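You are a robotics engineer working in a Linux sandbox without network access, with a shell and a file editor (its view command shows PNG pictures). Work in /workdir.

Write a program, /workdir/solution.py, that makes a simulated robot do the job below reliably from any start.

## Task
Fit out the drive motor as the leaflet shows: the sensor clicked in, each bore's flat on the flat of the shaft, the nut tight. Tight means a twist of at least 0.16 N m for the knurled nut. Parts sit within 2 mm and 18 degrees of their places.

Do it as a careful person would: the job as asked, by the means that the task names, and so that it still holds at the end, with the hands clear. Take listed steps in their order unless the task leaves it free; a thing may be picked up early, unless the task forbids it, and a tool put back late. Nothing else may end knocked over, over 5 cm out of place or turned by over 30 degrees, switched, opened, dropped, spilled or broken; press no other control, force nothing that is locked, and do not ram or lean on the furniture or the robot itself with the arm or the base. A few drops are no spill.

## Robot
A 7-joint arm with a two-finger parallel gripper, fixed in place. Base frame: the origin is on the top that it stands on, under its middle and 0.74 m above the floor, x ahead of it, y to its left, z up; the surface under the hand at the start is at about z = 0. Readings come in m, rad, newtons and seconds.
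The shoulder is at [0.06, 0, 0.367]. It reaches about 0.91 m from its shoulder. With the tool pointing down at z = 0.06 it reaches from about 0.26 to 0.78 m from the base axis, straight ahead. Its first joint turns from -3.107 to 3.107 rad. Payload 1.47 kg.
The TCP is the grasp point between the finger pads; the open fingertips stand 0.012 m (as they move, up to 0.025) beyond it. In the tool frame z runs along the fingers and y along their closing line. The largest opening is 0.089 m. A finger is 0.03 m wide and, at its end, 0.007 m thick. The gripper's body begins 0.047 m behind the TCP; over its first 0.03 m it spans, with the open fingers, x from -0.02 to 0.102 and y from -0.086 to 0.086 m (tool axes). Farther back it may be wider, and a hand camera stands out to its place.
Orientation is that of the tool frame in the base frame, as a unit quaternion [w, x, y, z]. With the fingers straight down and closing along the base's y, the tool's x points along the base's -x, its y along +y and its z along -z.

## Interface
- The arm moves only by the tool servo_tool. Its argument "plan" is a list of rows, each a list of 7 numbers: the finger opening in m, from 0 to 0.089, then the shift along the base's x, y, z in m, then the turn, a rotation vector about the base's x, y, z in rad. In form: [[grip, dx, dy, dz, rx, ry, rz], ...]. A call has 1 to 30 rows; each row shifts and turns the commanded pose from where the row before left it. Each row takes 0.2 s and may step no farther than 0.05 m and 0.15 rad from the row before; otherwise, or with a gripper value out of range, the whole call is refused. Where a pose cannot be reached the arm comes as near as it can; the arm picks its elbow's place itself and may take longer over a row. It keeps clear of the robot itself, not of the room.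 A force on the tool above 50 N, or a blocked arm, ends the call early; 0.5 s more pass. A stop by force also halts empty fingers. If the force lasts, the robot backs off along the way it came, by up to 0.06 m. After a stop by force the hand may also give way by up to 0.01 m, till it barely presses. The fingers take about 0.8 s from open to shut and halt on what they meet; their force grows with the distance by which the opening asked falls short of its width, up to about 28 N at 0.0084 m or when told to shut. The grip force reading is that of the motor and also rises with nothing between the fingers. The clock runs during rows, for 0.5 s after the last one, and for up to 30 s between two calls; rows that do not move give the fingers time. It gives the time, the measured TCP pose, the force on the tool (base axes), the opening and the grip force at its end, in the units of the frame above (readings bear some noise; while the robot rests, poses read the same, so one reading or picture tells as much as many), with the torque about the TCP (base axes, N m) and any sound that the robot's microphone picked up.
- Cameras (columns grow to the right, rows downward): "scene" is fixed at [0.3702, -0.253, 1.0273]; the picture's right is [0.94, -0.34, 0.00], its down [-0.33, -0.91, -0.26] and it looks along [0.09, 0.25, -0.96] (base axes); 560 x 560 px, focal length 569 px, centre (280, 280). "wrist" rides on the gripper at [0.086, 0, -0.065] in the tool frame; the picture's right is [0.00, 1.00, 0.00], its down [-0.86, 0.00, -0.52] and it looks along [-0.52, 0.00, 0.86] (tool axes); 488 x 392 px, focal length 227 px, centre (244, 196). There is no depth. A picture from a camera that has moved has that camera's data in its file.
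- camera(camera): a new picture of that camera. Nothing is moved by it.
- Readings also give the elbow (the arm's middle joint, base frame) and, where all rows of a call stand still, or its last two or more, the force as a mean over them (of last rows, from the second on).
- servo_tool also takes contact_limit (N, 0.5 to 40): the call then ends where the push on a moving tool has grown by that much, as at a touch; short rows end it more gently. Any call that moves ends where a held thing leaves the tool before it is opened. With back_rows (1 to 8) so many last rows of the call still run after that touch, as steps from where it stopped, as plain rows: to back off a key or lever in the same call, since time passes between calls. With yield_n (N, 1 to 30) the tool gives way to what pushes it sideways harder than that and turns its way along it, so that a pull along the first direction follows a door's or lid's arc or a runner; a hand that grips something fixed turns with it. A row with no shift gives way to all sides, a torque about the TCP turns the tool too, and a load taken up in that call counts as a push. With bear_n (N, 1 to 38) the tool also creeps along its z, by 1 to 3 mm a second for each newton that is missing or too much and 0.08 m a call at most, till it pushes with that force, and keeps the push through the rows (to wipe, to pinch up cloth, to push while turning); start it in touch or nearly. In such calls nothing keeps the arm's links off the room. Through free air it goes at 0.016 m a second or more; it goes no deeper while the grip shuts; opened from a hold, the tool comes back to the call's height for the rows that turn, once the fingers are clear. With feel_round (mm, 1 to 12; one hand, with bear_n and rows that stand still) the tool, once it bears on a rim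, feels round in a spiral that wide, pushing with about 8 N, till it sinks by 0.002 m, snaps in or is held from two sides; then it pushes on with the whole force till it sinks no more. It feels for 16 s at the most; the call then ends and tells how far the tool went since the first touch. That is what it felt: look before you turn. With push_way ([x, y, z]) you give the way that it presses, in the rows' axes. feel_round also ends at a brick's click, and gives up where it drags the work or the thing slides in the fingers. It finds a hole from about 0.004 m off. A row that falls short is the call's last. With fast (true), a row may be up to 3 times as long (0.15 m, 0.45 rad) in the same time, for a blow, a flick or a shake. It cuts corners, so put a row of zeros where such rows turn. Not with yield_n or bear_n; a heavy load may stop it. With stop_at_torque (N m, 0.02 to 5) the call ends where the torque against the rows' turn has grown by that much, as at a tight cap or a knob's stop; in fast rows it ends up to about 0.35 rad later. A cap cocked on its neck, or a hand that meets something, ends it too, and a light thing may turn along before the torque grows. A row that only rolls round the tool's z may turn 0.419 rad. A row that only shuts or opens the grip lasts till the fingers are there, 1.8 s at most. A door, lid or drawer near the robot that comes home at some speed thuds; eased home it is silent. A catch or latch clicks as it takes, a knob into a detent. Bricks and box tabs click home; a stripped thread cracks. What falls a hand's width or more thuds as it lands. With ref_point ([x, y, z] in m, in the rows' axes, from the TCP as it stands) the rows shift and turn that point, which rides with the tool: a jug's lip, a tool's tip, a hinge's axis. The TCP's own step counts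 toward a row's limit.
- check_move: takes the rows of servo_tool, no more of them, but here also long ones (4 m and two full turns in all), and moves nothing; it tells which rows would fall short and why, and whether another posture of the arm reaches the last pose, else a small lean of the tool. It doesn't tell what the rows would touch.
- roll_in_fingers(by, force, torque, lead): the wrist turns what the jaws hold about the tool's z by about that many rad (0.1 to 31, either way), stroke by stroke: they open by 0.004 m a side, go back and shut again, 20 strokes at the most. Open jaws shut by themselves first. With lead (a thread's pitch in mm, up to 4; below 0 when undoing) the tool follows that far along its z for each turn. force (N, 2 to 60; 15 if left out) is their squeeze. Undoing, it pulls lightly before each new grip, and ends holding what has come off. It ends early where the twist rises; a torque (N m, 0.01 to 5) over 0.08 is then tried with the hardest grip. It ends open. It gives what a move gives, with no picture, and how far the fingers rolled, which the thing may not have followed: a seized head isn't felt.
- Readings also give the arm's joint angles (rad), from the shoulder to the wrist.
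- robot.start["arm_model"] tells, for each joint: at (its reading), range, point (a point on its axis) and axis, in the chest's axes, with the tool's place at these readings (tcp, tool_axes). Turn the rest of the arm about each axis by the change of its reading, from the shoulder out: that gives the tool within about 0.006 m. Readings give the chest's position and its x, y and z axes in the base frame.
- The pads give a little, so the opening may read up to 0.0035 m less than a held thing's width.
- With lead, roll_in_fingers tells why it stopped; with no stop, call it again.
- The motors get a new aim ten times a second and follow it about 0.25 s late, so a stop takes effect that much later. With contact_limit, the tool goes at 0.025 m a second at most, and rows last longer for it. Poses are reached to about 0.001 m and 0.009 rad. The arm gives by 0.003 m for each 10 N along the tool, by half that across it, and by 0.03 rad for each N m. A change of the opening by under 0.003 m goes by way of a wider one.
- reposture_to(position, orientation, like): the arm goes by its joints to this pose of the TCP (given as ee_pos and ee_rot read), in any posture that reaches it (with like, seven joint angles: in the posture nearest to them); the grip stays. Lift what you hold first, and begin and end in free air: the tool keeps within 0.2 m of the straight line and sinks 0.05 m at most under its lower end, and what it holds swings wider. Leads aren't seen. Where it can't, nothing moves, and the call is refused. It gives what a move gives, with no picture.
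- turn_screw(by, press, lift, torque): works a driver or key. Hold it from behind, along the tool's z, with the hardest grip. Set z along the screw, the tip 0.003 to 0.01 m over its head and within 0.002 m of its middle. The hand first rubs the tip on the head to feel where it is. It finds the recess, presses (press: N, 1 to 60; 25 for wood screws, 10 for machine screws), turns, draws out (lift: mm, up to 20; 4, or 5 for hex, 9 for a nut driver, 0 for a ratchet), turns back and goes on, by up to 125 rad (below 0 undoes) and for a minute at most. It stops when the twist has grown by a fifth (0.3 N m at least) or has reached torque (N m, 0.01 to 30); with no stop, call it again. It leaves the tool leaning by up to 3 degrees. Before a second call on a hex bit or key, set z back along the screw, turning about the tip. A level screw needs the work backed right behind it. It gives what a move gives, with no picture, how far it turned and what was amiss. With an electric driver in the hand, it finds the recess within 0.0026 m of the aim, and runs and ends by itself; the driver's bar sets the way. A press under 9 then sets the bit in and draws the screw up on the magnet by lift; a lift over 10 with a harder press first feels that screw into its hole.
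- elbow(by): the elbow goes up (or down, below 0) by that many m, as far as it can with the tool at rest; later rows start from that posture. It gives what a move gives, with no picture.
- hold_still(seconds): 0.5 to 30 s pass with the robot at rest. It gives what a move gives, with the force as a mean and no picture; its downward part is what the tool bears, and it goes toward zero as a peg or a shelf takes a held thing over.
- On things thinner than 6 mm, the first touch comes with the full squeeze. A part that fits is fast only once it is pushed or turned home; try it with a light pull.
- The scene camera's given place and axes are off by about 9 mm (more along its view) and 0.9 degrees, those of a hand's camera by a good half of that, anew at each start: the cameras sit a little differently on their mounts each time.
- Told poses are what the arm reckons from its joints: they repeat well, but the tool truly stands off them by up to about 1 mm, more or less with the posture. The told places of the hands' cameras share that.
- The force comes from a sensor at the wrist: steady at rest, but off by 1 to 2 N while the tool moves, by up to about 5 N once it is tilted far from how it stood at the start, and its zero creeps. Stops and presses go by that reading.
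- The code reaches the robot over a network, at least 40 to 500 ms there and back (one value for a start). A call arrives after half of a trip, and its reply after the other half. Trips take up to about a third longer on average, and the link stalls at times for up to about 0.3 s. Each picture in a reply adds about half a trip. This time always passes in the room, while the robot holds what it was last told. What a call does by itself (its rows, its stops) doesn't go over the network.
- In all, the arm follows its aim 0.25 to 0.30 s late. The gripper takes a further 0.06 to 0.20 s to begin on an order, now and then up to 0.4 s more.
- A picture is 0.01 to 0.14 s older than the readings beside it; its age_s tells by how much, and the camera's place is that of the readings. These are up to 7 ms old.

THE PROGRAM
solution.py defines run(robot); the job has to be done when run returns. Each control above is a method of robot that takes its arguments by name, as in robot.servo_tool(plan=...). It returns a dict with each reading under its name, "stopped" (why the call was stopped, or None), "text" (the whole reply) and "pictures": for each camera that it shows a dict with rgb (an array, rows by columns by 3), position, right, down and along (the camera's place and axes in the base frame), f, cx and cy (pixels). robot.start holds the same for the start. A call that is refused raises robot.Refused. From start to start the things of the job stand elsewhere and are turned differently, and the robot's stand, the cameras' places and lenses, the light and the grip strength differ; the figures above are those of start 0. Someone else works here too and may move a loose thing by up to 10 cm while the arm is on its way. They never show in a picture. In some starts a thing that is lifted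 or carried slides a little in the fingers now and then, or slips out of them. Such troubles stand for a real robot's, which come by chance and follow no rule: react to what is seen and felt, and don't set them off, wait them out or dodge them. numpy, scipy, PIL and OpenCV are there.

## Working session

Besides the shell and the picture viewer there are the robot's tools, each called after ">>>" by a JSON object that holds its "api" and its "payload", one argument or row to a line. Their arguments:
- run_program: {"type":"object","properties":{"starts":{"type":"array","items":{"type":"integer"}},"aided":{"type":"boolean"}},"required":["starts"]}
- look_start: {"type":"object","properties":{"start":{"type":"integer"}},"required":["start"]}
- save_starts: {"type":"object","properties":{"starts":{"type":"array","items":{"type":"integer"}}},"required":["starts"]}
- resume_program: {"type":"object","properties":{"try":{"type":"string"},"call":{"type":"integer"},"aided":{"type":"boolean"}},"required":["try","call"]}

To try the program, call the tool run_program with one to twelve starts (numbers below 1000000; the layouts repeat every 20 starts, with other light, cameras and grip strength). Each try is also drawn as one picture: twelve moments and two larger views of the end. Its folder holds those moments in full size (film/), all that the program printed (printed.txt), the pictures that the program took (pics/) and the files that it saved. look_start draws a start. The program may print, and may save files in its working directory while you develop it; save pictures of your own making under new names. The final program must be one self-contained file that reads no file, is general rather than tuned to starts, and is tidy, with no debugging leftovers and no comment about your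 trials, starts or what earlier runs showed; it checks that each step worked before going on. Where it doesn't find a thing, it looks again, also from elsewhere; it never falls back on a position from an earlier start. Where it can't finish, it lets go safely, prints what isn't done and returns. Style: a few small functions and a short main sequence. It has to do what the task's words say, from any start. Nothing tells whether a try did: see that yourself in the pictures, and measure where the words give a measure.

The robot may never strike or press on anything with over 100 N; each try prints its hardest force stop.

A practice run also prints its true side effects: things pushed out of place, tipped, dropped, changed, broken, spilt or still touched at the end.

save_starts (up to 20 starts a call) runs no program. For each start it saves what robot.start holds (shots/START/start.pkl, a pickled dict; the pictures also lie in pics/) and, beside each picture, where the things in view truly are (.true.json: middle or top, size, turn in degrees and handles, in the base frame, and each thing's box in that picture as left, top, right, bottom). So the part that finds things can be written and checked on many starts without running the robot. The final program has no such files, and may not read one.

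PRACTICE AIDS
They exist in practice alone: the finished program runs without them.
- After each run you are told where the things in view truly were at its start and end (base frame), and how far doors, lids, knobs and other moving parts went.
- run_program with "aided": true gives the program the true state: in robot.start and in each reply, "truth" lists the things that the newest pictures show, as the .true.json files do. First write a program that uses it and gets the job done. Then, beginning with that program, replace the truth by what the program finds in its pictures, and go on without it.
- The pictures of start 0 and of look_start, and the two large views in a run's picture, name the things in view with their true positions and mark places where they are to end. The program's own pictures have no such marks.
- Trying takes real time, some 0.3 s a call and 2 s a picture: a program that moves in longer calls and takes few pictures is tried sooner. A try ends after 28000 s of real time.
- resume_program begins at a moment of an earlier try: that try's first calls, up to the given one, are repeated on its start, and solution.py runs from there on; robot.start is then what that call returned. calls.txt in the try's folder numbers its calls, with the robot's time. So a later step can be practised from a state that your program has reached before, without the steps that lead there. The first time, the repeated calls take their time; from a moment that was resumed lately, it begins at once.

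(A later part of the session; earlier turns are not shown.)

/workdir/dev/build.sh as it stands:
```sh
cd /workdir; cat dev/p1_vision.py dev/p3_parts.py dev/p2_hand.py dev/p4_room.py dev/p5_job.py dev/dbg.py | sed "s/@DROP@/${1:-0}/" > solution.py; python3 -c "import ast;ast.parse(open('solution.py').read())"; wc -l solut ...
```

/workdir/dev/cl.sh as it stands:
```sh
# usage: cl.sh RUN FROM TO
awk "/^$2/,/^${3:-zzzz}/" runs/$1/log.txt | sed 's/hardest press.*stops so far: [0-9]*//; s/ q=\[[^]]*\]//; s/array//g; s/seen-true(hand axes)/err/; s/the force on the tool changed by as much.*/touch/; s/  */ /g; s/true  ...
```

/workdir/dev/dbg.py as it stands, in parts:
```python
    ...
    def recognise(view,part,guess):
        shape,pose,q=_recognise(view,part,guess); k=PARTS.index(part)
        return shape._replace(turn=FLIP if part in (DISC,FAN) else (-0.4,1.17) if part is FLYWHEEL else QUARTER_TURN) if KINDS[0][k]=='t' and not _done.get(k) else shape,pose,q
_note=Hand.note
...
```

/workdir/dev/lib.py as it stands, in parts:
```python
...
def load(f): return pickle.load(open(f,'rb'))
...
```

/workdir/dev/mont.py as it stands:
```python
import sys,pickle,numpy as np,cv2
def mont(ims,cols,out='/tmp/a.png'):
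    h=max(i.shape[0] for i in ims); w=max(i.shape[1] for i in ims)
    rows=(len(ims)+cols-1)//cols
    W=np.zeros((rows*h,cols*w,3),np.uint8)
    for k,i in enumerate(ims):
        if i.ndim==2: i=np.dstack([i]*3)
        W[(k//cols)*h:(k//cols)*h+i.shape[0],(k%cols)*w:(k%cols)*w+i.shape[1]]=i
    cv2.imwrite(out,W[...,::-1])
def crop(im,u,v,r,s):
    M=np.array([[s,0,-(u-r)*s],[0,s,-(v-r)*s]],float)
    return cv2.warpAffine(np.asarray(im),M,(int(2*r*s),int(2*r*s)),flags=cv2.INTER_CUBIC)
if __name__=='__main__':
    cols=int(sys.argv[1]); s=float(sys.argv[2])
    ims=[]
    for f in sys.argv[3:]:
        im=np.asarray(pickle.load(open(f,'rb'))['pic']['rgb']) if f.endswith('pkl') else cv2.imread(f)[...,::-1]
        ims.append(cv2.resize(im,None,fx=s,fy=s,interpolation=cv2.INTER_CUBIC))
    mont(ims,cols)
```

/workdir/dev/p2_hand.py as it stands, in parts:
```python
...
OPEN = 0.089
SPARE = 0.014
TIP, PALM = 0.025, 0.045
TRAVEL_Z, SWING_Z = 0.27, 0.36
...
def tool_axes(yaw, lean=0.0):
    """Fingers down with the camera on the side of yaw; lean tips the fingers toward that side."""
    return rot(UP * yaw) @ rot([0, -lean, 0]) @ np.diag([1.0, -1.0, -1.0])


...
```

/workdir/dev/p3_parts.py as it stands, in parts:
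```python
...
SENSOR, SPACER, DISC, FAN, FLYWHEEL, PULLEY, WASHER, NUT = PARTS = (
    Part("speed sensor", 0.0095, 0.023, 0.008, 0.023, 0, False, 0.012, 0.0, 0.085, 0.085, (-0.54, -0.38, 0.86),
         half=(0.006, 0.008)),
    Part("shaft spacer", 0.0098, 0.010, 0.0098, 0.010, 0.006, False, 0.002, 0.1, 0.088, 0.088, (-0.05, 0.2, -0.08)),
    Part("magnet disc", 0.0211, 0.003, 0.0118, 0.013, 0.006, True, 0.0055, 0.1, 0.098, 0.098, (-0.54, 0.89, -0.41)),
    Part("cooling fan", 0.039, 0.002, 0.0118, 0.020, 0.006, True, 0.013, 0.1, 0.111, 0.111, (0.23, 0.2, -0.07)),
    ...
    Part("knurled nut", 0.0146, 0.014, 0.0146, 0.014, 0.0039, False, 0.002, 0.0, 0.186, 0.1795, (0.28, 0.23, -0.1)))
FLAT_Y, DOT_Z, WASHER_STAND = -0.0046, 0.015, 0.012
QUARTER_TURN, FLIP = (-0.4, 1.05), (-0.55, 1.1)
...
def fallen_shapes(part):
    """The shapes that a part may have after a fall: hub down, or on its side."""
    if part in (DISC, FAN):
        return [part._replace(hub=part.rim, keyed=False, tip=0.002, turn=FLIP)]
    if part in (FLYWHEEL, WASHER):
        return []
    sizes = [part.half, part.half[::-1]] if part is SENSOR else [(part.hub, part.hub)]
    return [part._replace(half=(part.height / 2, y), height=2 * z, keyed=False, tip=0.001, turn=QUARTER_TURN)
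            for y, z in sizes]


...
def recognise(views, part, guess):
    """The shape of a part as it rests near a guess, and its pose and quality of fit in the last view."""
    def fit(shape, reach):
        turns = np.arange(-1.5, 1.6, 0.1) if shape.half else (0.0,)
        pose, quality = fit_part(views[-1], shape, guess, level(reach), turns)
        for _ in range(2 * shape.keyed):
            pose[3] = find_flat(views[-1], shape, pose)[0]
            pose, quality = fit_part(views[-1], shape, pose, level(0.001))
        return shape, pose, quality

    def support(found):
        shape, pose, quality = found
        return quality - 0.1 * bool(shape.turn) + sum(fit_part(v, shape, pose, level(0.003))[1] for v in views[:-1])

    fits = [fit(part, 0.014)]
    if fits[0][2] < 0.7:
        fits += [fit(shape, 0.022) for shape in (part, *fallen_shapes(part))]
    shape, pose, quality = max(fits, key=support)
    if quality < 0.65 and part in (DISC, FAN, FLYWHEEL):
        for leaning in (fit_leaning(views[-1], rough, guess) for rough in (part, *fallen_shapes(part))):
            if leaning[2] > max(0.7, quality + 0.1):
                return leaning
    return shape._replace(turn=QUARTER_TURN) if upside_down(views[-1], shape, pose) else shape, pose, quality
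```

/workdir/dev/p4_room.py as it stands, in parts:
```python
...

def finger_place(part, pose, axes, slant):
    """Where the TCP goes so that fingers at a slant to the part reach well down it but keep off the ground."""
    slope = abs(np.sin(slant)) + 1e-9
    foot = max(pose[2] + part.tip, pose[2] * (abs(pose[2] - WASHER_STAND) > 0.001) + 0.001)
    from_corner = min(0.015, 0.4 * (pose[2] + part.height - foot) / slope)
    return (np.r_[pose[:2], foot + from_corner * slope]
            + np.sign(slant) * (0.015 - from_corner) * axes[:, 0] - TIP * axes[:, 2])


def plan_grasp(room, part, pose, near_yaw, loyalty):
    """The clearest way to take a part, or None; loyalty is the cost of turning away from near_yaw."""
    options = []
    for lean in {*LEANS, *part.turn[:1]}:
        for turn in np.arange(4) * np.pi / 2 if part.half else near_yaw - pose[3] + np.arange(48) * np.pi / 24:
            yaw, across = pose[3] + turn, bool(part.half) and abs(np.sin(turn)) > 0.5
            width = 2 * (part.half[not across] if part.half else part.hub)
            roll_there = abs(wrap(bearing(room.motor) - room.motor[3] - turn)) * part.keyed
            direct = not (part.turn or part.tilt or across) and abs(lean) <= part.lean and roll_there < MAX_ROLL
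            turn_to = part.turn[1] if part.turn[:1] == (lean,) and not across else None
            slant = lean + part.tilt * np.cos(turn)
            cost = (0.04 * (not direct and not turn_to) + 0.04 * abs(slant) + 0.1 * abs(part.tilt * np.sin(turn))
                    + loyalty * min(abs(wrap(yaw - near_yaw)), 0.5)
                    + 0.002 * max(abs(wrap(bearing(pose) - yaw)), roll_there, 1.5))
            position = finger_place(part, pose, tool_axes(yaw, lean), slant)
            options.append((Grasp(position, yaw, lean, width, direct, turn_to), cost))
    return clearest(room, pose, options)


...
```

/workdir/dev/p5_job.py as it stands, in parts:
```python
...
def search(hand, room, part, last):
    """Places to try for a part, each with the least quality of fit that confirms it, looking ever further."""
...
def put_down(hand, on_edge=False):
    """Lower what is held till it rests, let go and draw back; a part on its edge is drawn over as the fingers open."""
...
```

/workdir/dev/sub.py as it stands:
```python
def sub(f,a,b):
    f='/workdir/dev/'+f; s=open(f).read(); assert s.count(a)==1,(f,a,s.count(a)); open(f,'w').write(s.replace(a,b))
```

>>> {"api": "run_program", "payload": {
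  "starts": [140,145,151,142,147,157],
  "aided": true
}}

```text
start 140: the program ran to its end; ended at 626 s after 310 calls; force stops 0; side effects: none; picture: runs/046_start140/film.png
truly, at the start (base frame, m): shaft spacer middle [0.337, 0.231, 0.005], turned 177.0 degrees; magnet disc middle [0.706, -0.255, 0.007], turned 103.0 degrees; cooling fan middle [0.677, -0.149, 0.01], turned 131.0 degrees; iron flywheel middle [0.252, -0.055, 0.012], turned -4.0 degrees; belt pulley middle [0.391, -0.033, 0.01], turned 117.0 degrees; thrust washer middle [0.615, -0.29, 0.014], turned -45.0 degrees; speed sensor middle [0.529, -0.218, 0.012], turned 37.0 degrees; knurled nut middle [0.513, 0.026, 0.007], turned -84.0 degrees
truly, at the end (base frame, m): cooling fan middle [0.495, -0.099, 0.121], turned -44.0 degrees; iron flywheel middle [0.495, -0.099, 0.143], turned -43.0 degrees; belt pulley middle [0.391, -0.033, 0.01], turned 117.0 degrees; thrust washer middle [0.615, -0.29, 0.014], turned -45.0 degrees; speed sensor middle [0.529, -0.218, 0.012], turned 37.0 degrees; knurled nut middle [0.513, 0.026, 0.007], turned -84.0 degrees; motor leaflet middle [0.767, 0.076, 0.133], turned -50.0 degrees
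kinds x-lllxxx
Not fitted: speed sensor, belt pulley, thrust washer, knurled nut

start 145: the program ran to its end; ended at 837 s after 409 calls; force stops 0; side effects: none; picture: runs/046_start145/film.png
truly, at the start (base frame, m): shaft spacer middle [0.113, 0.477, 0.005], turned -30.0 degrees; magnet disc middle [0.487, 0.128, 0.007], turned -144.0 degrees; cooling fan middle [0.495, 0.422, 0.01], turned -172.0 degrees; iron flywheel middle [0.154, 0.286, 0.012], turned 24.0 degrees; belt pulley middle [0.255, 0.423, 0.01], turned 74.0 degrees; thrust washer middle [0.64, 0.23, 0.014], turned 0.0 degrees; speed sensor middle [0.522, 0.266, 0.012], turned -102.0 degrees; knurled nut middle [0.404, 0.133, 0.007], turned 101.0 degrees; motor leaflet middle [0.377, 0.597, 0.133], turned 3.0 degrees
truly, at the end (base frame, m): cooling fan middle [0.42, 0.28, 0.121], turned 0.0 degrees; iron flywheel middle [0.554, 0.458, 0.012], turned -135.0 degrees; belt pulley middle [0.255, 0.423, 0.01], turned 74.0 degrees; thrust washer middle [0.64, 0.23, 0.014], turned 0.0 degrees; speed sensor middle [0.522, 0.266, 0.012], turned -102.0 degrees; knurled nut middle [0.404, 0.133, 0.007], turned 101.0 degrees; motor leaflet middle [0.377, 0.597, 0.133], turned 3.0 degrees
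kinds x-lllxxx
Not fitted: speed sensor, iron flywheel, belt pulley, thrust washer, knurled nut

start 151: the program ran to its end; ended at 566 s after 306 calls; force stops 0; side effects: none; picture: runs/046_start151/film.png
truly, at the start (base frame, m): shaft spacer middle [0.321, 0.445, 0.005], turned -150.0 degrees; magnet disc middle [0.305, 0.653, 0.007], turned 120.0 degrees; cooling fan middle [0.384, 0.372, 0.01], turned 117.0 degrees; iron flywheel middle [0.16, 0.272, 0.012], turned 75.0 degrees; belt pulley middle [0.025, 0.395, 0.01], turned 19.0 degrees; thrust washer middle [0.361, 0.615, 0.014], turned 45.0 degrees; speed sensor middle [0.255, 0.445, 0.012], turned 81.0 degrees; knurled nut middle [0.023, 0.516, 0.007], turned -178.0 degrees; motor leaflet middle [-0.05, 0.703, 0.133], turned 38.0 degrees
truly, at the end (base frame, m): iron flywheel middle [0.17, 0.495, 0.143], turned 44.0 degrees; belt pulley middle [0.025, 0.395, 0.01], turned 19.0 degrees; thrust washer middle [0.361, 0.615, 0.014], turned 45.0 degrees; speed sensor middle [0.255, 0.445, 0.012], turned 81.0 degrees; knurled nut middle [0.023, 0.516, 0.007], turned -178.0 degrees; motor leaflet middle [-0.05, 0.703, 0.133], turned 38.0 degrees
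kinds x-lllxxx
Not fitted: speed sensor, belt pulley, thrust washer, knurled nut

start 142: the program ran to its end; ended at 498 s after 286 calls; force stops 0; side effects: none; picture: runs/046_start142/film.png
truly, at the start (base frame, m): shaft spacer middle [0.342, -0.328, 0.005], turned -87.0 degrees; magnet disc middle [0.47, -0.074, 0.007], turned 10.0 degrees; cooling fan middle [0.689, -0.369, 0.01], turned 12.0 degrees; iron flywheel middle [0.27, -0.254, 0.012], turned 20.0 degrees; belt pulley middle [0.258, -0.103, 0.01], turned -17.0 degrees; thrust washer middle [0.509, -0.325, 0.014], turned -45.0 degrees; speed sensor middle [0.362, -0.288, 0.012], turned -151.0 degrees; knurled nut middle [0.211, -0.002, 0.007], turned -31.0 degrees
truly, at the end (base frame, m): cooling fan middle [0.389, -0.135, 0.121], turned -45.0 degrees; iron flywheel middle [0.389, -0.134, 0.143], turned -46.0 degrees; belt pulley middle [0.258, -0.103, 0.01], turned -17.0 degrees; thrust washer middle [0.509, -0.325, 0.014], turned -45.0 degrees; speed sensor middle [0.362, -0.288, 0.012], turned -151.0 degrees; knurled nut middle [0.211, -0.002, 0.007], turned -31.0 degrees; motor leaflet middle [0.537, 0.069, 0.133], turned -43.0 degrees
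kinds x-lllxxx
Not fitted: speed sensor, belt pulley, thrust washer, knurled nut

start 147: the program ran to its end; ended at 583 s after 339 calls; force stops 0; side effects: none; picture: runs/046_start147/film.png
truly, at the start (base frame, m): shaft spacer middle [0.27, 0.331, 0.005], turned -105.0 degrees; magnet disc middle [0.618, 0.291, 0.007], turned -99.0 degrees; cooling fan middle [0.406, 0.469, 0.01], turned 175.0 degrees; iron flywheel middle [0.291, 0.065, 0.012], turned 77.0 degrees; belt pulley middle [0.442, 0.179, 0.01], turned 103.0 degrees; thrust washer middle [0.573, 0.403, 0.014], turned 45.0 degrees; speed sensor middle [0.342, 0.402, 0.012], turned 48.0 degrees; knurled nut middle [0.21, 0.231, 0.007], turned 25.0 degrees; motor leaflet middle [0.154, 0.505, 0.133], turned 46.0 degrees
truly, at the end (base frame, m): iron flywheel middle [0.382, 0.283, 0.143], turned 47.0 degrees; belt pulley middle [0.442, 0.179, 0.01], turned 103.0 degrees; thrust washer middle [0.573, 0.403, 0.014], turned 45.0 degrees; speed sensor middle [0.342, 0.402, 0.012], turned 48.0 degrees; knurled nut middle [0.21, 0.231, 0.007], turned 25.0 degrees; motor leaflet middle [0.154, 0.505, 0.133], turned 46.0 degrees
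kinds x-lllxxx
Not fitted: speed sensor, belt pulley, thrust washer, knurled nut

start 157: the program ran to its end; ended at 645 s after 305 calls; force stops 0; side effects: none; picture: runs/046_start157/film.png
truly, at the start (base frame, m): shaft spacer middle [0.293, -0.194, 0.005], turned 60.0 degrees; magnet disc middle [0.492, -0.314, 0.007], turned 0.0 degrees; cooling fan middle [0.598, -0.43, 0.01], turned 56.0 degrees; iron flywheel middle [0.398, 0.026, 0.012], turned 42.0 degrees; belt pulley middle [0.406, -0.363, 0.01], turned -130.0 degrees; thrust washer middle [0.544, -0.361, 0.014], turned -45.0 degrees; speed sensor middle [0.635, -0.291, 0.012], turned -168.0 degrees; knurled nut middle [0.322, -0.128, 0.007], turned 119.0 degrees
truly, at the end (base frame, m): iron flywheel middle [0.425, -0.17, 0.143], turned -43.0 degrees; belt pulley middle [0.406, -0.363, 0.01], turned -130.0 degrees; thrust washer middle [0.544, -0.361, 0.014], turned -45.0 degrees; speed sensor middle [0.635, -0.291, 0.012], turned -168.0 degrees; knurled nut middle [0.322, -0.128, 0.007], turned 119.0 degrees; motor leaflet middle [0.662, 0.02, 0.133], turned -48.0 degrees
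kinds x-lllxxx
Not fitted: speed sensor, belt pulley, thrust washer, knurled nut
```

```bash
cd /workdir; python3 dev/events.py runs/046_* | sed 's/\[array[^|]*\])\]//g; s/(\[[^)]*)//g'; sh dev/cl.sh 046_start145 "iron flywheel 1" | cut -c1-150 | head -50
```

```text
046_start140 spacer0 | disc0 PUT l 18 | disc1 OFF[-94.2 275.7   3. ]   LEANS19/18 aside | disc2 | fan0 PUT l 25 | fan1   LEANS24/25 LEANS24/25 aside | fan2 | flywheel0 PUT l 25 | flywheel1   LEANS25/25 LEANS25/25 aside | flywheel2
046_start142 spacer0 | disc0 PUT l 38 | disc1 q0.33 NOPLAN   q0.02 comb comb NOPLAN LEANS39/38 LEANS39/38 aside | disc2 | fan0 PUT l 6 | fan1   LEANS6/6 aside | fan2 SLID[-8.8 -1.9 -3.9  0.4]t5 F f | flywheel0 PUT l 0 | flywheel1
046_start145 spacer0 | disc0 NO GRIP@0.030   PUT l 33 | disc1  [] comb LEANS33/33 LEANS33/33 aside | disc2 | fan0 PUT l 0 | fan1   | flywheel0 PUT l 180 | flywheel1   q0.31 NO GRIP@0.047 q0.31 NO GRIP@0.047 q0.33 NO GRIP@0.047 q0.26 comb NOPLAN NOPLAN comb comb
046_start147 spacer0 | disc0 PUT l 0 | disc1  [] comb SLID[-0.5 -0.7 -1.5  0.5]t3 | fan0 PUT l 25 | fan1   LEANS25/25 LEANS25/25 aside | fan2 | flywheel0 q0.17   aside | flywheel1 PUT l 22 | flywheel2   LEANS22/22 LEANS22/22 aside | flywheel3
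046_start151 spacer0 | disc0 PUT l 37 | disc1  [] comb LEANS36/37 LEANS35/37 aside | disc2 | fan0 PUT l 25 | fan1   LEANS25/25 aside | fan2 LEANS7/7 aside | fan3 | flywheel0 PUT l 0 | flywheel1  
046_start157 spacer0 SLID[-0.3  0.3 -0.6  8.4]t0 | disc0 PUT l 180 | disc1   askew180 aside | disc2 | fan0 PUT l 25 | fan1   LEANS25/25 LEANS25/25 aside | fan2 | flywheel0 PUT l 8 | flywheel1   LEANS8/8 aside | flywheel2
iron flywheel 1
 plan (([0.1528, 0.2861, 0.0405]), ([1.473, 0. , 0.03 ]), True, False, 0.0114)
 #65 err [-222.7 387.5 0. ] yaw -114.0 q 0.02 in [ 210.4 -383.2 -90. ] 140.6 tilt 180 
 note ([0.554, 0.458, 0.012], 180, 71) [([0.5643, 0.4709, 0. ])]
 guess [0.5581 0.465 0. ]
 plan (([0.5581, 0.465 , 0.0405]), ([-0.65, 0. , 0.03]), True, False, 0.0178)
 #72 err [-1.5 0.3 0. ] yaw -180.0 q 0.35 in [ 0.4 -7.3 -89.6] -97.8 tilt 180 
 plan (([0.553 , 0.4592, 0.0405]), ([-0.65, 0. , 0.03]), True, False, 0.0254)
 no grip: t=549.4 p=[0.5529, 0.4599, 0.0471] F=[0.2, -0.2, 1.1] w=0.0435 stopped in row 8: touch
 plan (([0.553 , 0.4592, 0.0405]), ([-0.125, 0. , 0.03 ]), True, False, 0.0177)
 #74 err [-1.3 1.4 0. ] yaw 179.0 q 0.35 in [ 0.9 -0.8 -90.4] -127.5 tilt 180 
 plan (([0.5529, 0.4595, 0.0405]), ([-0.125, 0. , 0.03 ]), True, False, 0.0177)
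 no grip: t=565.9 p=[0.5525, 0.4603, 0.047] F=[0.7, -0.2, 0.4] w=0.0435 stopped in row 9: touch
 plan (([0.5529, 0.4595, 0.0405]), ([0.401, 0. , 0.03 ]), True, False, 0.0177)
 #76 err [-0.4 1.6 0. ] yaw 180.0 q 0.34 in [ -0. -1.3 -90.3] -157.7 tilt 180 
 plan (([0.553 , 0.4593, 0.0405]), ([0.401, 0. , 0.03 ]), True, False, 0.0177)
 no grip: t=581.8 p=[0.5534, 0.459, 0.0472] F=[0.3, -0.2, 0.5] w=0.0435 stopped in row 8: touch
 plan (([0.5643, 0.4709, 0.0405]), ([0.93, 0. , 0.03]), True, False, 0.0171)
 #78 err [0.4 1.5 0. ] yaw -177.0 q 0.35 in [-16.2 0.4 -90.8] 172.0 tilt 180 
 comb [0.5643 0.4709] [0.4953 0.5979 0. ] [0.5033 0.5699 0. ] 0.63
 plan None
 plan None
 comb [0.4193 0.2809] 0.53
 comb [0.1528 0.2861] 0.49
 note ([0.554, 0.458, 0.012], 180, 96) [([0.5643, 0.4709, 0. ])]
 guess [0.5582 0.4643 0. ]
 plan (([0.5582, 0.4643, 0.0405]), ([2.41, 0. , 0.03]), True, False, 0.0183)
 #97 err [ 2.3 -0.7 0. ] yaw -20.0 q 0.31 in [ -1.8 6.8 -90.6] 86.9 tilt 180 
 plan (([0.5527, 0.4601, 0.0405]), ([2.41, 0. , 0.03]), True, False, 0.0224)
 no grip: t=708.1 p=[0.5525, 0.4605, 0.0469] F=[-0.1, -0.8, 0.4] w=0.0432 stopped in row 9: touch
 plan (([0.5527, 0.4601, 0.0405]), ([7.513, 0. , 0.03 ]), True, False, 0.0183)
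 #99 err [1.7 1.8 0. ] yaw -52.0 q 0.31 in [ -0.6 -2.1 -90.4] 154.5 tilt 180 
 plan (([0.5529, 0.4602, 0.0405]), ([7.513, 0. , 0.03 ]), True, False, 0.0183)
 no grip: t=725.4 p=[0.5527, 0.4609, 0.0472] F=[-0.3, -1.1, 0.4] w=0.0432 stopped in row 9: touch
 plan (([0.5529, 0.4602, 0.0405]), ([2.929, 0. , 0.03 ]), True, False, 0.0177)
 #101 err [ 1.1 -1.3 0. ] yaw -174.0 q 0.33 in [ -1.3 1.2 -91.1] 57.5 tilt 180 
 plan (([0.5532, 0.4595, 0.0405]), ([2.929, 0. , 0.03 ]), True, False, 0.0177)
 no grip: t=743.9 p=[0.5527, 0.4596, 0.047] F=[0.0, -1.2, 0.3] w=0.0432 stopped in row 9: touch
 plan (([0.5643, 0.4709, 0.0405]), ([5.028, 0. , 0.03 ]), True, False, 0.0266)
 #103 err [-2.3 -0.7 -0. ] yaw -15.0 q 0.26 in [ 9.6 -13.7 -90.3] -63.6 tilt 180 
 comb [0.5643 0.4709] [0.4373 0.3419 0.008 ] [0.5023 0.5719 0. ] 0.63
 plan None
 plan None
 comb [0.4193 0.2809] 0.52
 comb [0.1528 0.2861] 0.49
```

```bash
cd /workdir; for r in runs/0[1234]*; do [ -f $r/log.txt ] || continue; grep -q "^kinds" $r/printed.txt && continue; grep -q "note PUT" $r/log.txt && continue; python3 dev/events.py $r 2>/dev/null; done | sed 's/\[array[^|]*\])\]//g' > /tmp/ev.txt; wc -l /tmp/ev.txt; python3 - <<'E'
import re,collections
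C=collections.Counter(); 
for l in open('/tmp/ev.txt'):
    name=l.split()[0]; segs=l[len(name):].split('|')
    for i,s in enumerate(segs):
        if 'LEFT' in s:
            p=re.match(r'\s*([a-z]+)',s).group(1); nxt=segs[i+1] if i+1<len(segs) else ''
            m=re.search(r'\], (\d+), \d+\)',nxt) or re.search(r'askew(\d+)',nxt)
            t=int(m.group(1)) if m else 0
            C[p,'up' if t<5 else 'lean' if t<60 else 'side' if t<120 else 'inv']+=1
            if p=='flywheel': print(name,s[:60],'->',nxt[:80].strip())
print(sorted(C.items()))
E
```

```text
59 /tmp/ev.txt
017_start5  flywheel0 LEFT[0.15 0.29 0.26]row 6 q0.24  -> flywheel1 ([0.153, 0.285, 0.012], 0, 50)
019_start44  flywheel0 LEFT[ 0.3  -0.17  0.28]row 6  -> flywheel1 q0.09 ([0.292, -0.137, 0.012], 0, 65) LEFT[ 0.46 -0.07  0.26]row 7 q0
019_start44  flywheel1 q0.09 ([0.292, -0.137, 0.012], 0, 65) LEFT[ 0.46  -> flywheel2 q0.02 ([0.38, -0.109, 0.018], 8, 77) q0.22 comb comb ([0.38, -0.109,
019_start47  flywheel0 LEFT[0.29 0.06 0.18]row 6 q0.21  -> flywheel1 LEFT[0.29 0.07 0.26]row 1 q0.23
019_start47  flywheel1 LEFT[0.29 0.07 0.26]row 1 q0.23  -> flywheel2
023_start60  flywheel0 LEFT[ 0.26 -0.05  0.26]row 6 q0.19  -> flywheel1
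024_start70  flywheel0 SLID[-0.4  0.  -5.9  1.7]t0 LEFT[ 0.46 -0.21  0.2 -> flywheel1 q0.04 ([0.184, -0.038, 0.041], 90, 54) comb comb NOPLAN NOPLAN ([0.18
038_start80  flywheel0 LEFT[ 0.26 -0.06  0.22]row 6 q0.18  -> flywheel1
039_start74  flywheel0 LEFT[0.36 0.61 0.24]row 7  -> flywheel1 q0.05 ([0.381, 0.661, 0.012], 0, 41)  aside
041_start74  flywheel0 LEFT[0.35 0.6  0.27]row 7  -> flywheel1 q0.11 ([0.369, 0.644, 0.012], 0, 41)  LEFT[0.34 0.6  0.26]row 6 q0.22
041_start74  flywheel1 q0.11 ([0.369, 0.644, 0.012], 0, 41)  LEFT[0.34 0 -> flywheel2
[(('disc', 'inv'), 1), (('disc', 'up'), 3), (('fan', 'inv'), 2), (('fan', 'lean'), 1), (('fan', 'up'), 1), (('flywheel', 'lean'), 1), (('flywheel', 'side'), 1), (('flywheel', 'up'), 9), (('nut', 'up'), 1), (('pulley', 'side'), 3), (('pulley', 'up'), 4), (('spacer', 'inv'), 1), (('washer', 'up'), 1)]
```

```bash
cd /workdir; grep -n "FLYWHEEL" dev/old*/p3*.py | grep -v "PARTS = " | cut -c1-200; for r in runs/0[23]*; do k=$(grep "^kinds" $r/printed.txt | cut -d' ' -f2); [ "${k:4:1}" = "t" ] && python3 dev/events.py $r | sed 's/\[array[^|]*\])\]//g; s/.*| flywheel0/flywheel0/' | cut -c1-260 | sed "s|^|$r |"; done; sh dev/cl.sh 024_start70 "iron flywheel 0" | head -16 | cut -c1-140
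```

```text
dev/old4/p3_parts.py:114:    if part in (FLYWHEEL, WASHER):
dev/old5/p3_parts.py:117:    if part in (FLYWHEEL, WASHER):
iron flywheel 0
 plan (([ 0.2804, -0.0165, 0.0405]), ([-1.325, 0. , 0.03 ]), True, False, 0.0431)
 #45 err [ 0.7 -0.2 0. ] yaw -3.0 q 0.71 in [ 3.1 -1.1 -90.8] 41.0 tilt 0 
 plan (([ 0.28 , -0.0208, 0.0405]), ([-1.325, 0. , 0.03 ]), True, False, 0.0448)
 gripped: t=283.7 p=[0.2786, -0.0199, 0.0404] F=[0.6, -0.6, -0.4] w=0.0301
 #46 err [ 1. -0.4 0. ] yaw -3.0 q 0.58 in [ 0.2 0.4 -40.4] 41.4 tilt 0 
 carried: t=290.7 p=[0.4586, -0.2052, 0.2553] F=[-0.2, -0.1, -5.9] w=0.0301
 #47 err [ 0.7 -0.3 6.2] yaw -4.7 q -1 in [ -0.2 0.4 -46.3] 43.1 tilt 0 
 #47 err [ 0.7 -0.3 1.4] yaw -4.7 q 0.64 in [ -0.2 0.4 -46.3] 43.1 tilt 0 
 plan (([ 0.3245, -0.3409, 0.025 ]), ([0.689, 0. , 0.03 ]), True, False, 0.041)
 aside [ 0.3245 -0.3409 0. ]
 carried: t=295.9 p=[0.4592, -0.2083, 0.2755] F=[-0.4, -0.8, -0.5] w=0.0 heard: thud stopped in row 15: the held thing left the tool; the co
iron flywheel 1
 plan (([ 0.3245, -0.3409, 0.0405]), ([-0.377, 0. , 0.03 ]), True, False, 0.0545)
 #48 err [ 224.1 -227.6 16. ] yaw -156.0 q 0.04 in [-242.5 229.5 -105.9] 32.7 tilt 90 
 note ([0.184, -0.038, 0.041], 90, 54)
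```

```bash
cd /workdir; python3 - <<'E'
import sys; sys.path.insert(0,'/workdir/dev')
from sub import sub
sub('p3_parts.py','''    if part in (DISC, FAN):
        return [part._replace(hub=part.rim''','''    if part in WHEELS:
        return [part._replace(hub=part.rim''')
sub('p3_parts.py','    if part in (FLYWHEEL, WASHER):\n','    if part is WASHER:\n')
sub('p3_parts.py','part in (DISC, FAN, FLYWHEEL):','part in WHEELS:')
sub('p3_parts.py','FLAT_Y, DOT_Z,','WHEELS = DISC, FAN, FLYWHEEL\nFLAT_Y, DOT_Z,')
sub('dbg.py',"turn=FLIP if part in (DISC,FAN) else (-0.4,1.17) if part is FLYWHEEL else","turn=FLIP if part in WHEELS else")
E
sh dev/build.sh xxxx-xxx; grep -n "" runs/046_start145/calls.txt | sed -n '1,500p' | awk '$2>515 && $2<545' | head -20
```

```text
1142 solution.py
260:260 517.9 s servo_tool
261:261 518.4 s camera
262:262 521.8 s servo_tool
263:263 522.2 s camera
264:264 525.5 s servo_tool
265:265 525.9 s camera
266:266 529.2 s servo_tool
267:267 529.7 s camera
268:268 533.0 s servo_tool
269:269 533.4 s camera
270:270 535.8 s servo_tool
271:271 539.7 s servo_tool
272:272 542.9 s servo_tool
273:273 543.3 s camera
```

>>> {"api": "resume_program", "payload": {
  "try": "046_start145",
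  "call": 409,
  "aided": true
}}

```text
start 145: the program ran to its end; ended at 1124 s after 139 calls; force stops 0; side effects: none; picture: runs/047_start145/film.png
truly, at the start (base frame, m): shaft spacer middle [0.113, 0.477, 0.005], turned -30.0 degrees; magnet disc middle [0.487, 0.128, 0.007], turned -144.0 degrees; cooling fan middle [0.495, 0.422, 0.01], turned -172.0 degrees; iron flywheel middle [0.154, 0.286, 0.012], turned 24.0 degrees; belt pulley middle [0.255, 0.423, 0.01], turned 74.0 degrees; thrust washer middle [0.64, 0.23, 0.014], turned 0.0 degrees; speed sensor middle [0.522, 0.266, 0.012], turned -102.0 degrees; knurled nut middle [0.404, 0.133, 0.007], turned 101.0 degrees; motor leaflet middle [0.377, 0.597, 0.133], turned 3.0 degrees
truly, at the end (base frame, m): cooling fan middle [0.42, 0.28, 0.121], turned 0.0 degrees; iron flywheel middle [0.42, 0.28, 0.143], turned -2.0 degrees; belt pulley middle [0.255, 0.423, 0.01], turned 74.0 degrees; thrust washer middle [0.64, 0.23, 0.014], turned 0.0 degrees; speed sensor middle [0.522, 0.266, 0.012], turned -102.0 degrees; knurled nut middle [0.404, 0.133, 0.007], turned 101.0 degrees; motor leaflet middle [0.377, 0.597, 0.133], turned 3.0 degrees
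truly, parts that move: service kit box inner wall turns from 90 (shut) to 0 (open) degrees: -0 at the start, -0 to -0 on the way, -0 at the end; service kit box right front ear turns from 90 (shut) to 0 (open) degrees: -0 at the start, -0 to -0 on the way, -0 at the end
kinds xxxx-xxx
Not fitted: speed sensor, shaft spacer, magnet disc, cooling fan, belt pulley, thrust washer, knurled nut
```

```bash
cd /workdir; python3 dev/events.py runs/047_* | sed 's/\[array[^|]*\])\]//g'; sh dev/cl.sh 047_start145 "iron flywheel 0" | cut -c1-130 | head -40
```

```text
047_start145 flywheel0 askew180 aside | flywheel1 q0.02 ([0.179, 0.353, 0.012], 180, 24)  askew180 LEFT[0.11 0.36 0.33]row 9 | flywheel2 q0.02 ([0.202, 0.276, 0.012], 0, 33)  SLID[ 0.1  1.  -2.1  0.7]t2
iron flywheel 0
 plan (([0.5556, 0.4651, 0.0405]), ([-0.798, 0. , 0.03 ]), True, False, 0.0178)
 #14 err [-1.8 0.2 0. ] yaw 29.3 q 0.72 in [ 4.8 -6.4 -91.1] -89.1 tilt 180 askew 
 plan (([0.562 , 0.45 , 0.0312]), ([-0.798, -0.55 , 0.087]), False, True, 0.0136)
 #15 err [-1. -0. 0.] yaw 29.3 q 0.72 in [-37.8 0. -73.7] -89.3 tilt 180 askew 
 plan (([0.5624, 0.4494, 0.0312]), ([-0.798, -0.55 , 0.087]), False, True, 0.016)
 gripped: t=919.5 p=[0.562, 0.4494, 0.0306] F=[0.7, -0.5, -0.4] w=0.087
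 plan (([0.1127, 0.3611, 0.0247]), ([-0.235, 1.1 , 0.087]), False, True, 0.0166)
 carried: t=936.6 p=[0.1129, 0.3598, 0.0696] F=[0.5, -1.1, -6.4] w=0.087
 aside [0.0799 0.3677 0. ]
 set down: t=938.7 p=[0.1131, 0.3604, 0.0552] F=[0.2, -1.5, -4.8] w=0.087 stopped in row 6: touch
iron flywheel 1
 plan (([0.0799, 0.3677, 0.0405]), ([-0.464, 0. , 0.03 ]), True, False, 0.0589)
 #18 err [-84. -25.8 0. ] yaw -15.0 q 0.02 in [ 95.5 30.4 -90.7] -65.8 tilt 180 
 note ([0.179, 0.353, 0.012], 180, 24) [([0.1644, 0.3559, 0. ])]
 guess [0.1698 0.355 0. ]
 plan (([0.1698, 0.355 , 0.0405]), ([-0.21, 0. , 0.03]), True, False, 0.0415)
 #25 err [-0.7 0.7 0. ] yaw -40.0 q 0.78 in [ 9.2 -0.3 -90.4] -79.9 tilt 180 askew 
 plan (([0.1912, 0.3511, 0.0312]), ([-0.21 , -0.55 , 0.087]), False, True, 0.0164)
 #26 err [-1. 0.6 0. ] yaw -40.0 q 0.78 in [-38.4 -0.7 -73.9] -80.1 tilt 180 askew 
 plan (([0.1909, 0.351 , 0.0312]), ([-0.21 , -0.55 , 0.087]), False, True, 0.0164)
 gripped: t=1015.1 p=[0.1903, 0.3514, 0.0318] F=[-0.6, -3.3, 0.0] w=0.0867
 plan (([0.1127, 0.3611, 0.0247]), ([-0.235, 1.1 , 0.087]), False, True, 0.0135)
 carried: t=1026.9 p=[0.1127, 0.3625, 0.3272] F=[0.6, -0.6, -1.0] w=0.0224 heard: thud stopped in row 9: the held thing left the t
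 aside [0.0761 0.3712 0. ]
iron flywheel 2
 plan (([0.0761, 0.3712, 0.0405]), ([-0.136, 0. , 0.03 ]), True, False, 0.0606)
 #27 err [-149.7 90.1 -0. ] yaw 93.0 q 0.02 in [137.6 -77.3 -90.5] 127.8 tilt 0 
 note ([0.202, 0.276, 0.012], 0, 33) [([0.1944, 0.2759, 0. ])]
 guess [0.1975 0.2767 0. ]
 plan (([0.1975, 0.2767, 0.0405]), ([-0.368, 0. , 0.03 ]), True, False, 0.0164)
 #34 err [-0.4 0.4 0. ] yaw 3.0 q 0.84 in [ 4.6 0.9 -90.6] 141.4 tilt 0 
 plan (([0.2018, 0.2766, 0.0405]), ([1.334, 0. , 0.03 ]), True, False, 0.0239)
 #35 err [0.3 0.3 0. ] yaw 3.0 q 0.88 in [ -0.7 0. -90.5] 43.5 tilt 0 
 plan (([0.2018, 0.2764, 0.0405]), ([1.334, 0. , 0.03 ]), True, False, 0.024)
 gripped: t=1099.1 p=[0.2009, 0.2765, 0.0401] F=[0.6, -1.4, -0.7] w=0.0301
 #36 err [0.3 0.8 0. ] yaw 2.0 q 0.75 in [ -0.5 -0.2 -40.1] 44.5 tilt 0 
 carried: t=1108.0 p=[0.4197, 0.2801, 0.2552] F=[0.5, -1.0, -6.7] w=0.0301
 #37 err [-1.4 -0.4 2.2] yaw 1.3 q -1 in [ -0.4 0.8 -42.2] 45.2 tilt 2 
 #37 err [-1.4 -0.4 2.3] yaw 1.3 q 0.57 in [ -0.4 0.8 -42.2] 45.2 tilt 2 
```

```bash
cd /workdir; cat > /tmp/t5.py <<'E'
import sys; sys.path.insert(0,'/workdir/dev')
from lib import *
ims=[]
for f in sorted(glob.glob(sys.argv[1]+'/d_*put_down.pkl')):
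    d=load(f); t=d['truth'].get(d['part']); print(f[-24:],t and (t['centre'],t['tilt']),d['read']['ee_pos'],d['read']['grip_width'],d['read']['contact_force'],round(d['lean'],2),round(d['yaw'],2))
    ims.append(np.asarray(d['pic']['rgb']))
mont(ims[:4],2 if len(ims)<3 else 4)
E
python3 /tmp/t5.py runs/047_start145
```

```text
d_016_wrist_put_down.pkl ([0.133, 0.356, 0.045], 87) [0.1131, 0.3604, 0.0552] 0.087 [0.2, -1.5, -4.8] 1.1 -0.23
d_017_wrist_put_down.pkl ([0.179, 0.353, 0.012], 180) [0.0254, 0.3811, 0.0549] 0.089 [0.6, -1.0, -0.4] 1.1 -0.23
```

View /tmp/a.png

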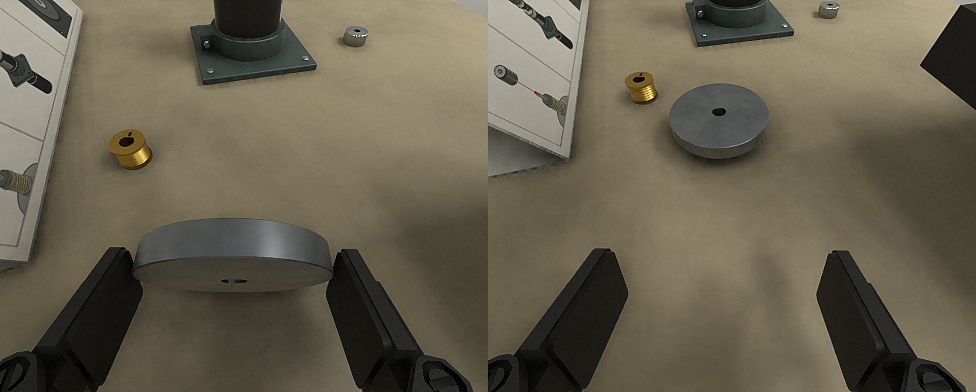

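```bash
cd /workdir; python3 - <<'E'
import sys; sys.path.insert(0,'/workdir/dev')
from sub import sub
sub('p4_room.py','''def finger_place(part, pose, axes, slant):
''','''def finger_place(part, pose, axes, slant, width):
''')
sub('p4_room.py','''    slope = abs(np.sin(slant)) + 1e-9
''','''    length = np.interp(width, (0.03, 0.06, OPEN), (TIP, 0.021, OPEN_TIP))
    slope = abs(np.sin(slant)) + 1e-9
''')
sub('p4_room.py','''axes[:, 0] - TIP * axes[:, 2])''','''axes[:, 0] - length * axes[:, 2])''')
sub('p4_room.py','''tool_axes(yaw, lean), slant)''','''tool_axes(yaw, lean), slant, width)''')
sub('p2_hand.py','TIP, PALM = 0.025, 0.045','TIP, OPEN_TIP, PALM = 0.025, 0.012, 0.045')
E
sh dev/build.sh x-tttxxx
```

```text
1143 solution.py
```

>>> {"api": "run_program", "payload": {
  "starts": [160,165,171,162],
  "aided": true
}}

```text
start 160: the program ran to its end; ended at 528 s after 287 calls; force stops 0; side effects: none; picture: runs/048_start160/film.png
truly, at the start (base frame, m): shaft spacer middle [0.337, 0.231, 0.005], turned 177.0 degrees; magnet disc middle [0.706, -0.255, 0.007], turned 103.0 degrees; cooling fan middle [0.677, -0.149, 0.01], turned 131.0 degrees; iron flywheel middle [0.252, -0.055, 0.012], turned -4.0 degrees; belt pulley middle [0.391, -0.033, 0.01], turned 117.0 degrees; thrust washer middle [0.615, -0.29, 0.014], turned -45.0 degrees; speed sensor middle [0.529, -0.218, 0.012], turned 37.0 degrees; knurled nut middle [0.513, 0.026, 0.007], turned -84.0 degrees
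truly, at the end (base frame, m): iron flywheel middle [0.495, -0.099, 0.143], turned -44.0 degrees; belt pulley middle [0.391, -0.033, 0.01], turned 117.0 degrees; thrust washer middle [0.615, -0.29, 0.014], turned -45.0 degrees; speed sensor middle [0.529, -0.218, 0.012], turned 37.0 degrees; knurled nut middle [0.513, 0.026, 0.007], turned -84.0 degrees; motor leaflet middle [0.767, 0.076, 0.133], turned -50.0 degrees
kinds x-tttxxx
Not fitted: speed sensor, belt pulley, thrust washer, knurled nut

start 165: the program ran to its end; ended at 511 s after 327 calls; force stops 0; side effects: none; picture: runs/048_start165/film.png
truly, at the start (base frame, m): shaft spacer middle [0.113, 0.477, 0.005], turned -30.0 degrees; magnet disc middle [0.487, 0.128, 0.007], turned -144.0 degrees; cooling fan middle [0.495, 0.422, 0.01], turned -172.0 degrees; iron flywheel middle [0.154, 0.286, 0.012], turned 24.0 degrees; belt pulley middle [0.255, 0.423, 0.01], turned 74.0 degrees; thrust washer middle [0.64, 0.23, 0.014], turned 0.0 degrees; speed sensor middle [0.522, 0.266, 0.012], turned -102.0 degrees; knurled nut middle [0.404, 0.133, 0.007], turned 101.0 degrees; motor leaflet middle [0.377, 0.597, 0.133], turned 3.0 degrees
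truly, at the end (base frame, m): iron flywheel middle [0.42, 0.28, 0.143], turned 1.0 degrees; belt pulley middle [0.255, 0.423, 0.01], turned 74.0 degrees; thrust washer middle [0.64, 0.23, 0.014], turned 0.0 degrees; speed sensor middle [0.522, 0.266, 0.012], turned -102.0 degrees; knurled nut middle [0.404, 0.133, 0.007], turned 101.0 degrees; motor leaflet middle [0.377, 0.597, 0.133], turned 3.0 degrees
kinds x-tttxxx
Not fitted: speed sensor, belt pulley, thrust washer, knurled nut

start 171: the program ran to its end; ended at 508 s after 273 calls; force stops 0; side effects: none; picture: runs/048_start171/film.png
truly, at the start (base frame, m): shaft spacer middle [0.321, 0.445, 0.005], turned -150.0 degrees; magnet disc middle [0.305, 0.653, 0.007], turned 120.0 degrees; cooling fan middle [0.384, 0.372, 0.01], turned 117.0 degrees; iron flywheel middle [0.16, 0.272, 0.012], turned 75.0 degrees; belt pulley middle [0.025, 0.395, 0.01], turned 19.0 degrees; thrust washer middle [0.361, 0.615, 0.014], turned 45.0 degrees; speed sensor middle [0.255, 0.445, 0.012], turned 81.0 degrees; knurled nut middle [0.023, 0.516, 0.007], turned -178.0 degrees; motor leaflet middle [-0.05, 0.703, 0.133], turned 38.0 degrees
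truly, at the end (base frame, m): cooling fan middle [0.17, 0.495, 0.121], turned 46.0 degrees; iron flywheel middle [0.17, 0.495, 0.143], turned 45.0 degrees; belt pulley middle [0.025, 0.395, 0.01], turned 19.0 degrees; thrust washer middle [0.361, 0.615, 0.014], turned 45.0 degrees; speed sensor middle [0.255, 0.445, 0.012], turned 81.0 degrees; knurled nut middle [0.023, 0.516, 0.007], turned -178.0 degrees; motor leaflet middle [-0.05, 0.703, 0.133], turned 38.0 degrees
kinds x-tttxxx
Not fitted: speed sensor, belt pulley, thrust washer, knurled nut

start 162: the program ran to its end; ended at 771 s after 476 calls; force stops 0; side effects: none; picture: runs/048_start162/film.png
truly, at the start (base frame, m): shaft spacer middle [0.342, -0.328, 0.005], turned -87.0 degrees; magnet disc middle [0.47, -0.074, 0.007], turned 10.0 degrees; cooling fan middle [0.689, -0.369, 0.01], turned 12.0 degrees; iron flywheel middle [0.27, -0.254, 0.012], turned 20.0 degrees; belt pulley middle [0.258, -0.103, 0.01], turned -17.0 degrees; thrust washer middle [0.509, -0.325, 0.014], turned -45.0 degrees; speed sensor middle [0.362, -0.288, 0.012], turned -151.0 degrees; knurled nut middle [0.211, -0.002, 0.007], turned -31.0 degrees; motor leaflet middle [0.537, 0.069, 0.133], turned -43.0 degrees
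truly, at the end (base frame, m): shaft spacer middle [0.402, -0.312, 0.005], turned 105.0 degrees; cooling fan middle [0.389, -0.135, 0.111], turned -49.0 degrees; iron flywheel middle [0.389, -0.134, 0.133], turned -49.0 degrees; belt pulley middle [0.258, -0.103, 0.01], turned -17.0 degrees; thrust washer middle [0.509, -0.325, 0.014], turned -45.0 degrees; speed sensor middle [0.338, -0.234, 0.012], turned -148.0 degrees; knurled nut middle [0.211, -0.002, 0.007], turned -31.0 degrees; motor leaflet middle [0.537, 0.069, 0.133], turned -43.0 degrees
kinds x-tttxxx
Not fitted: speed sensor, belt pulley, thrust washer, knurled nut
```

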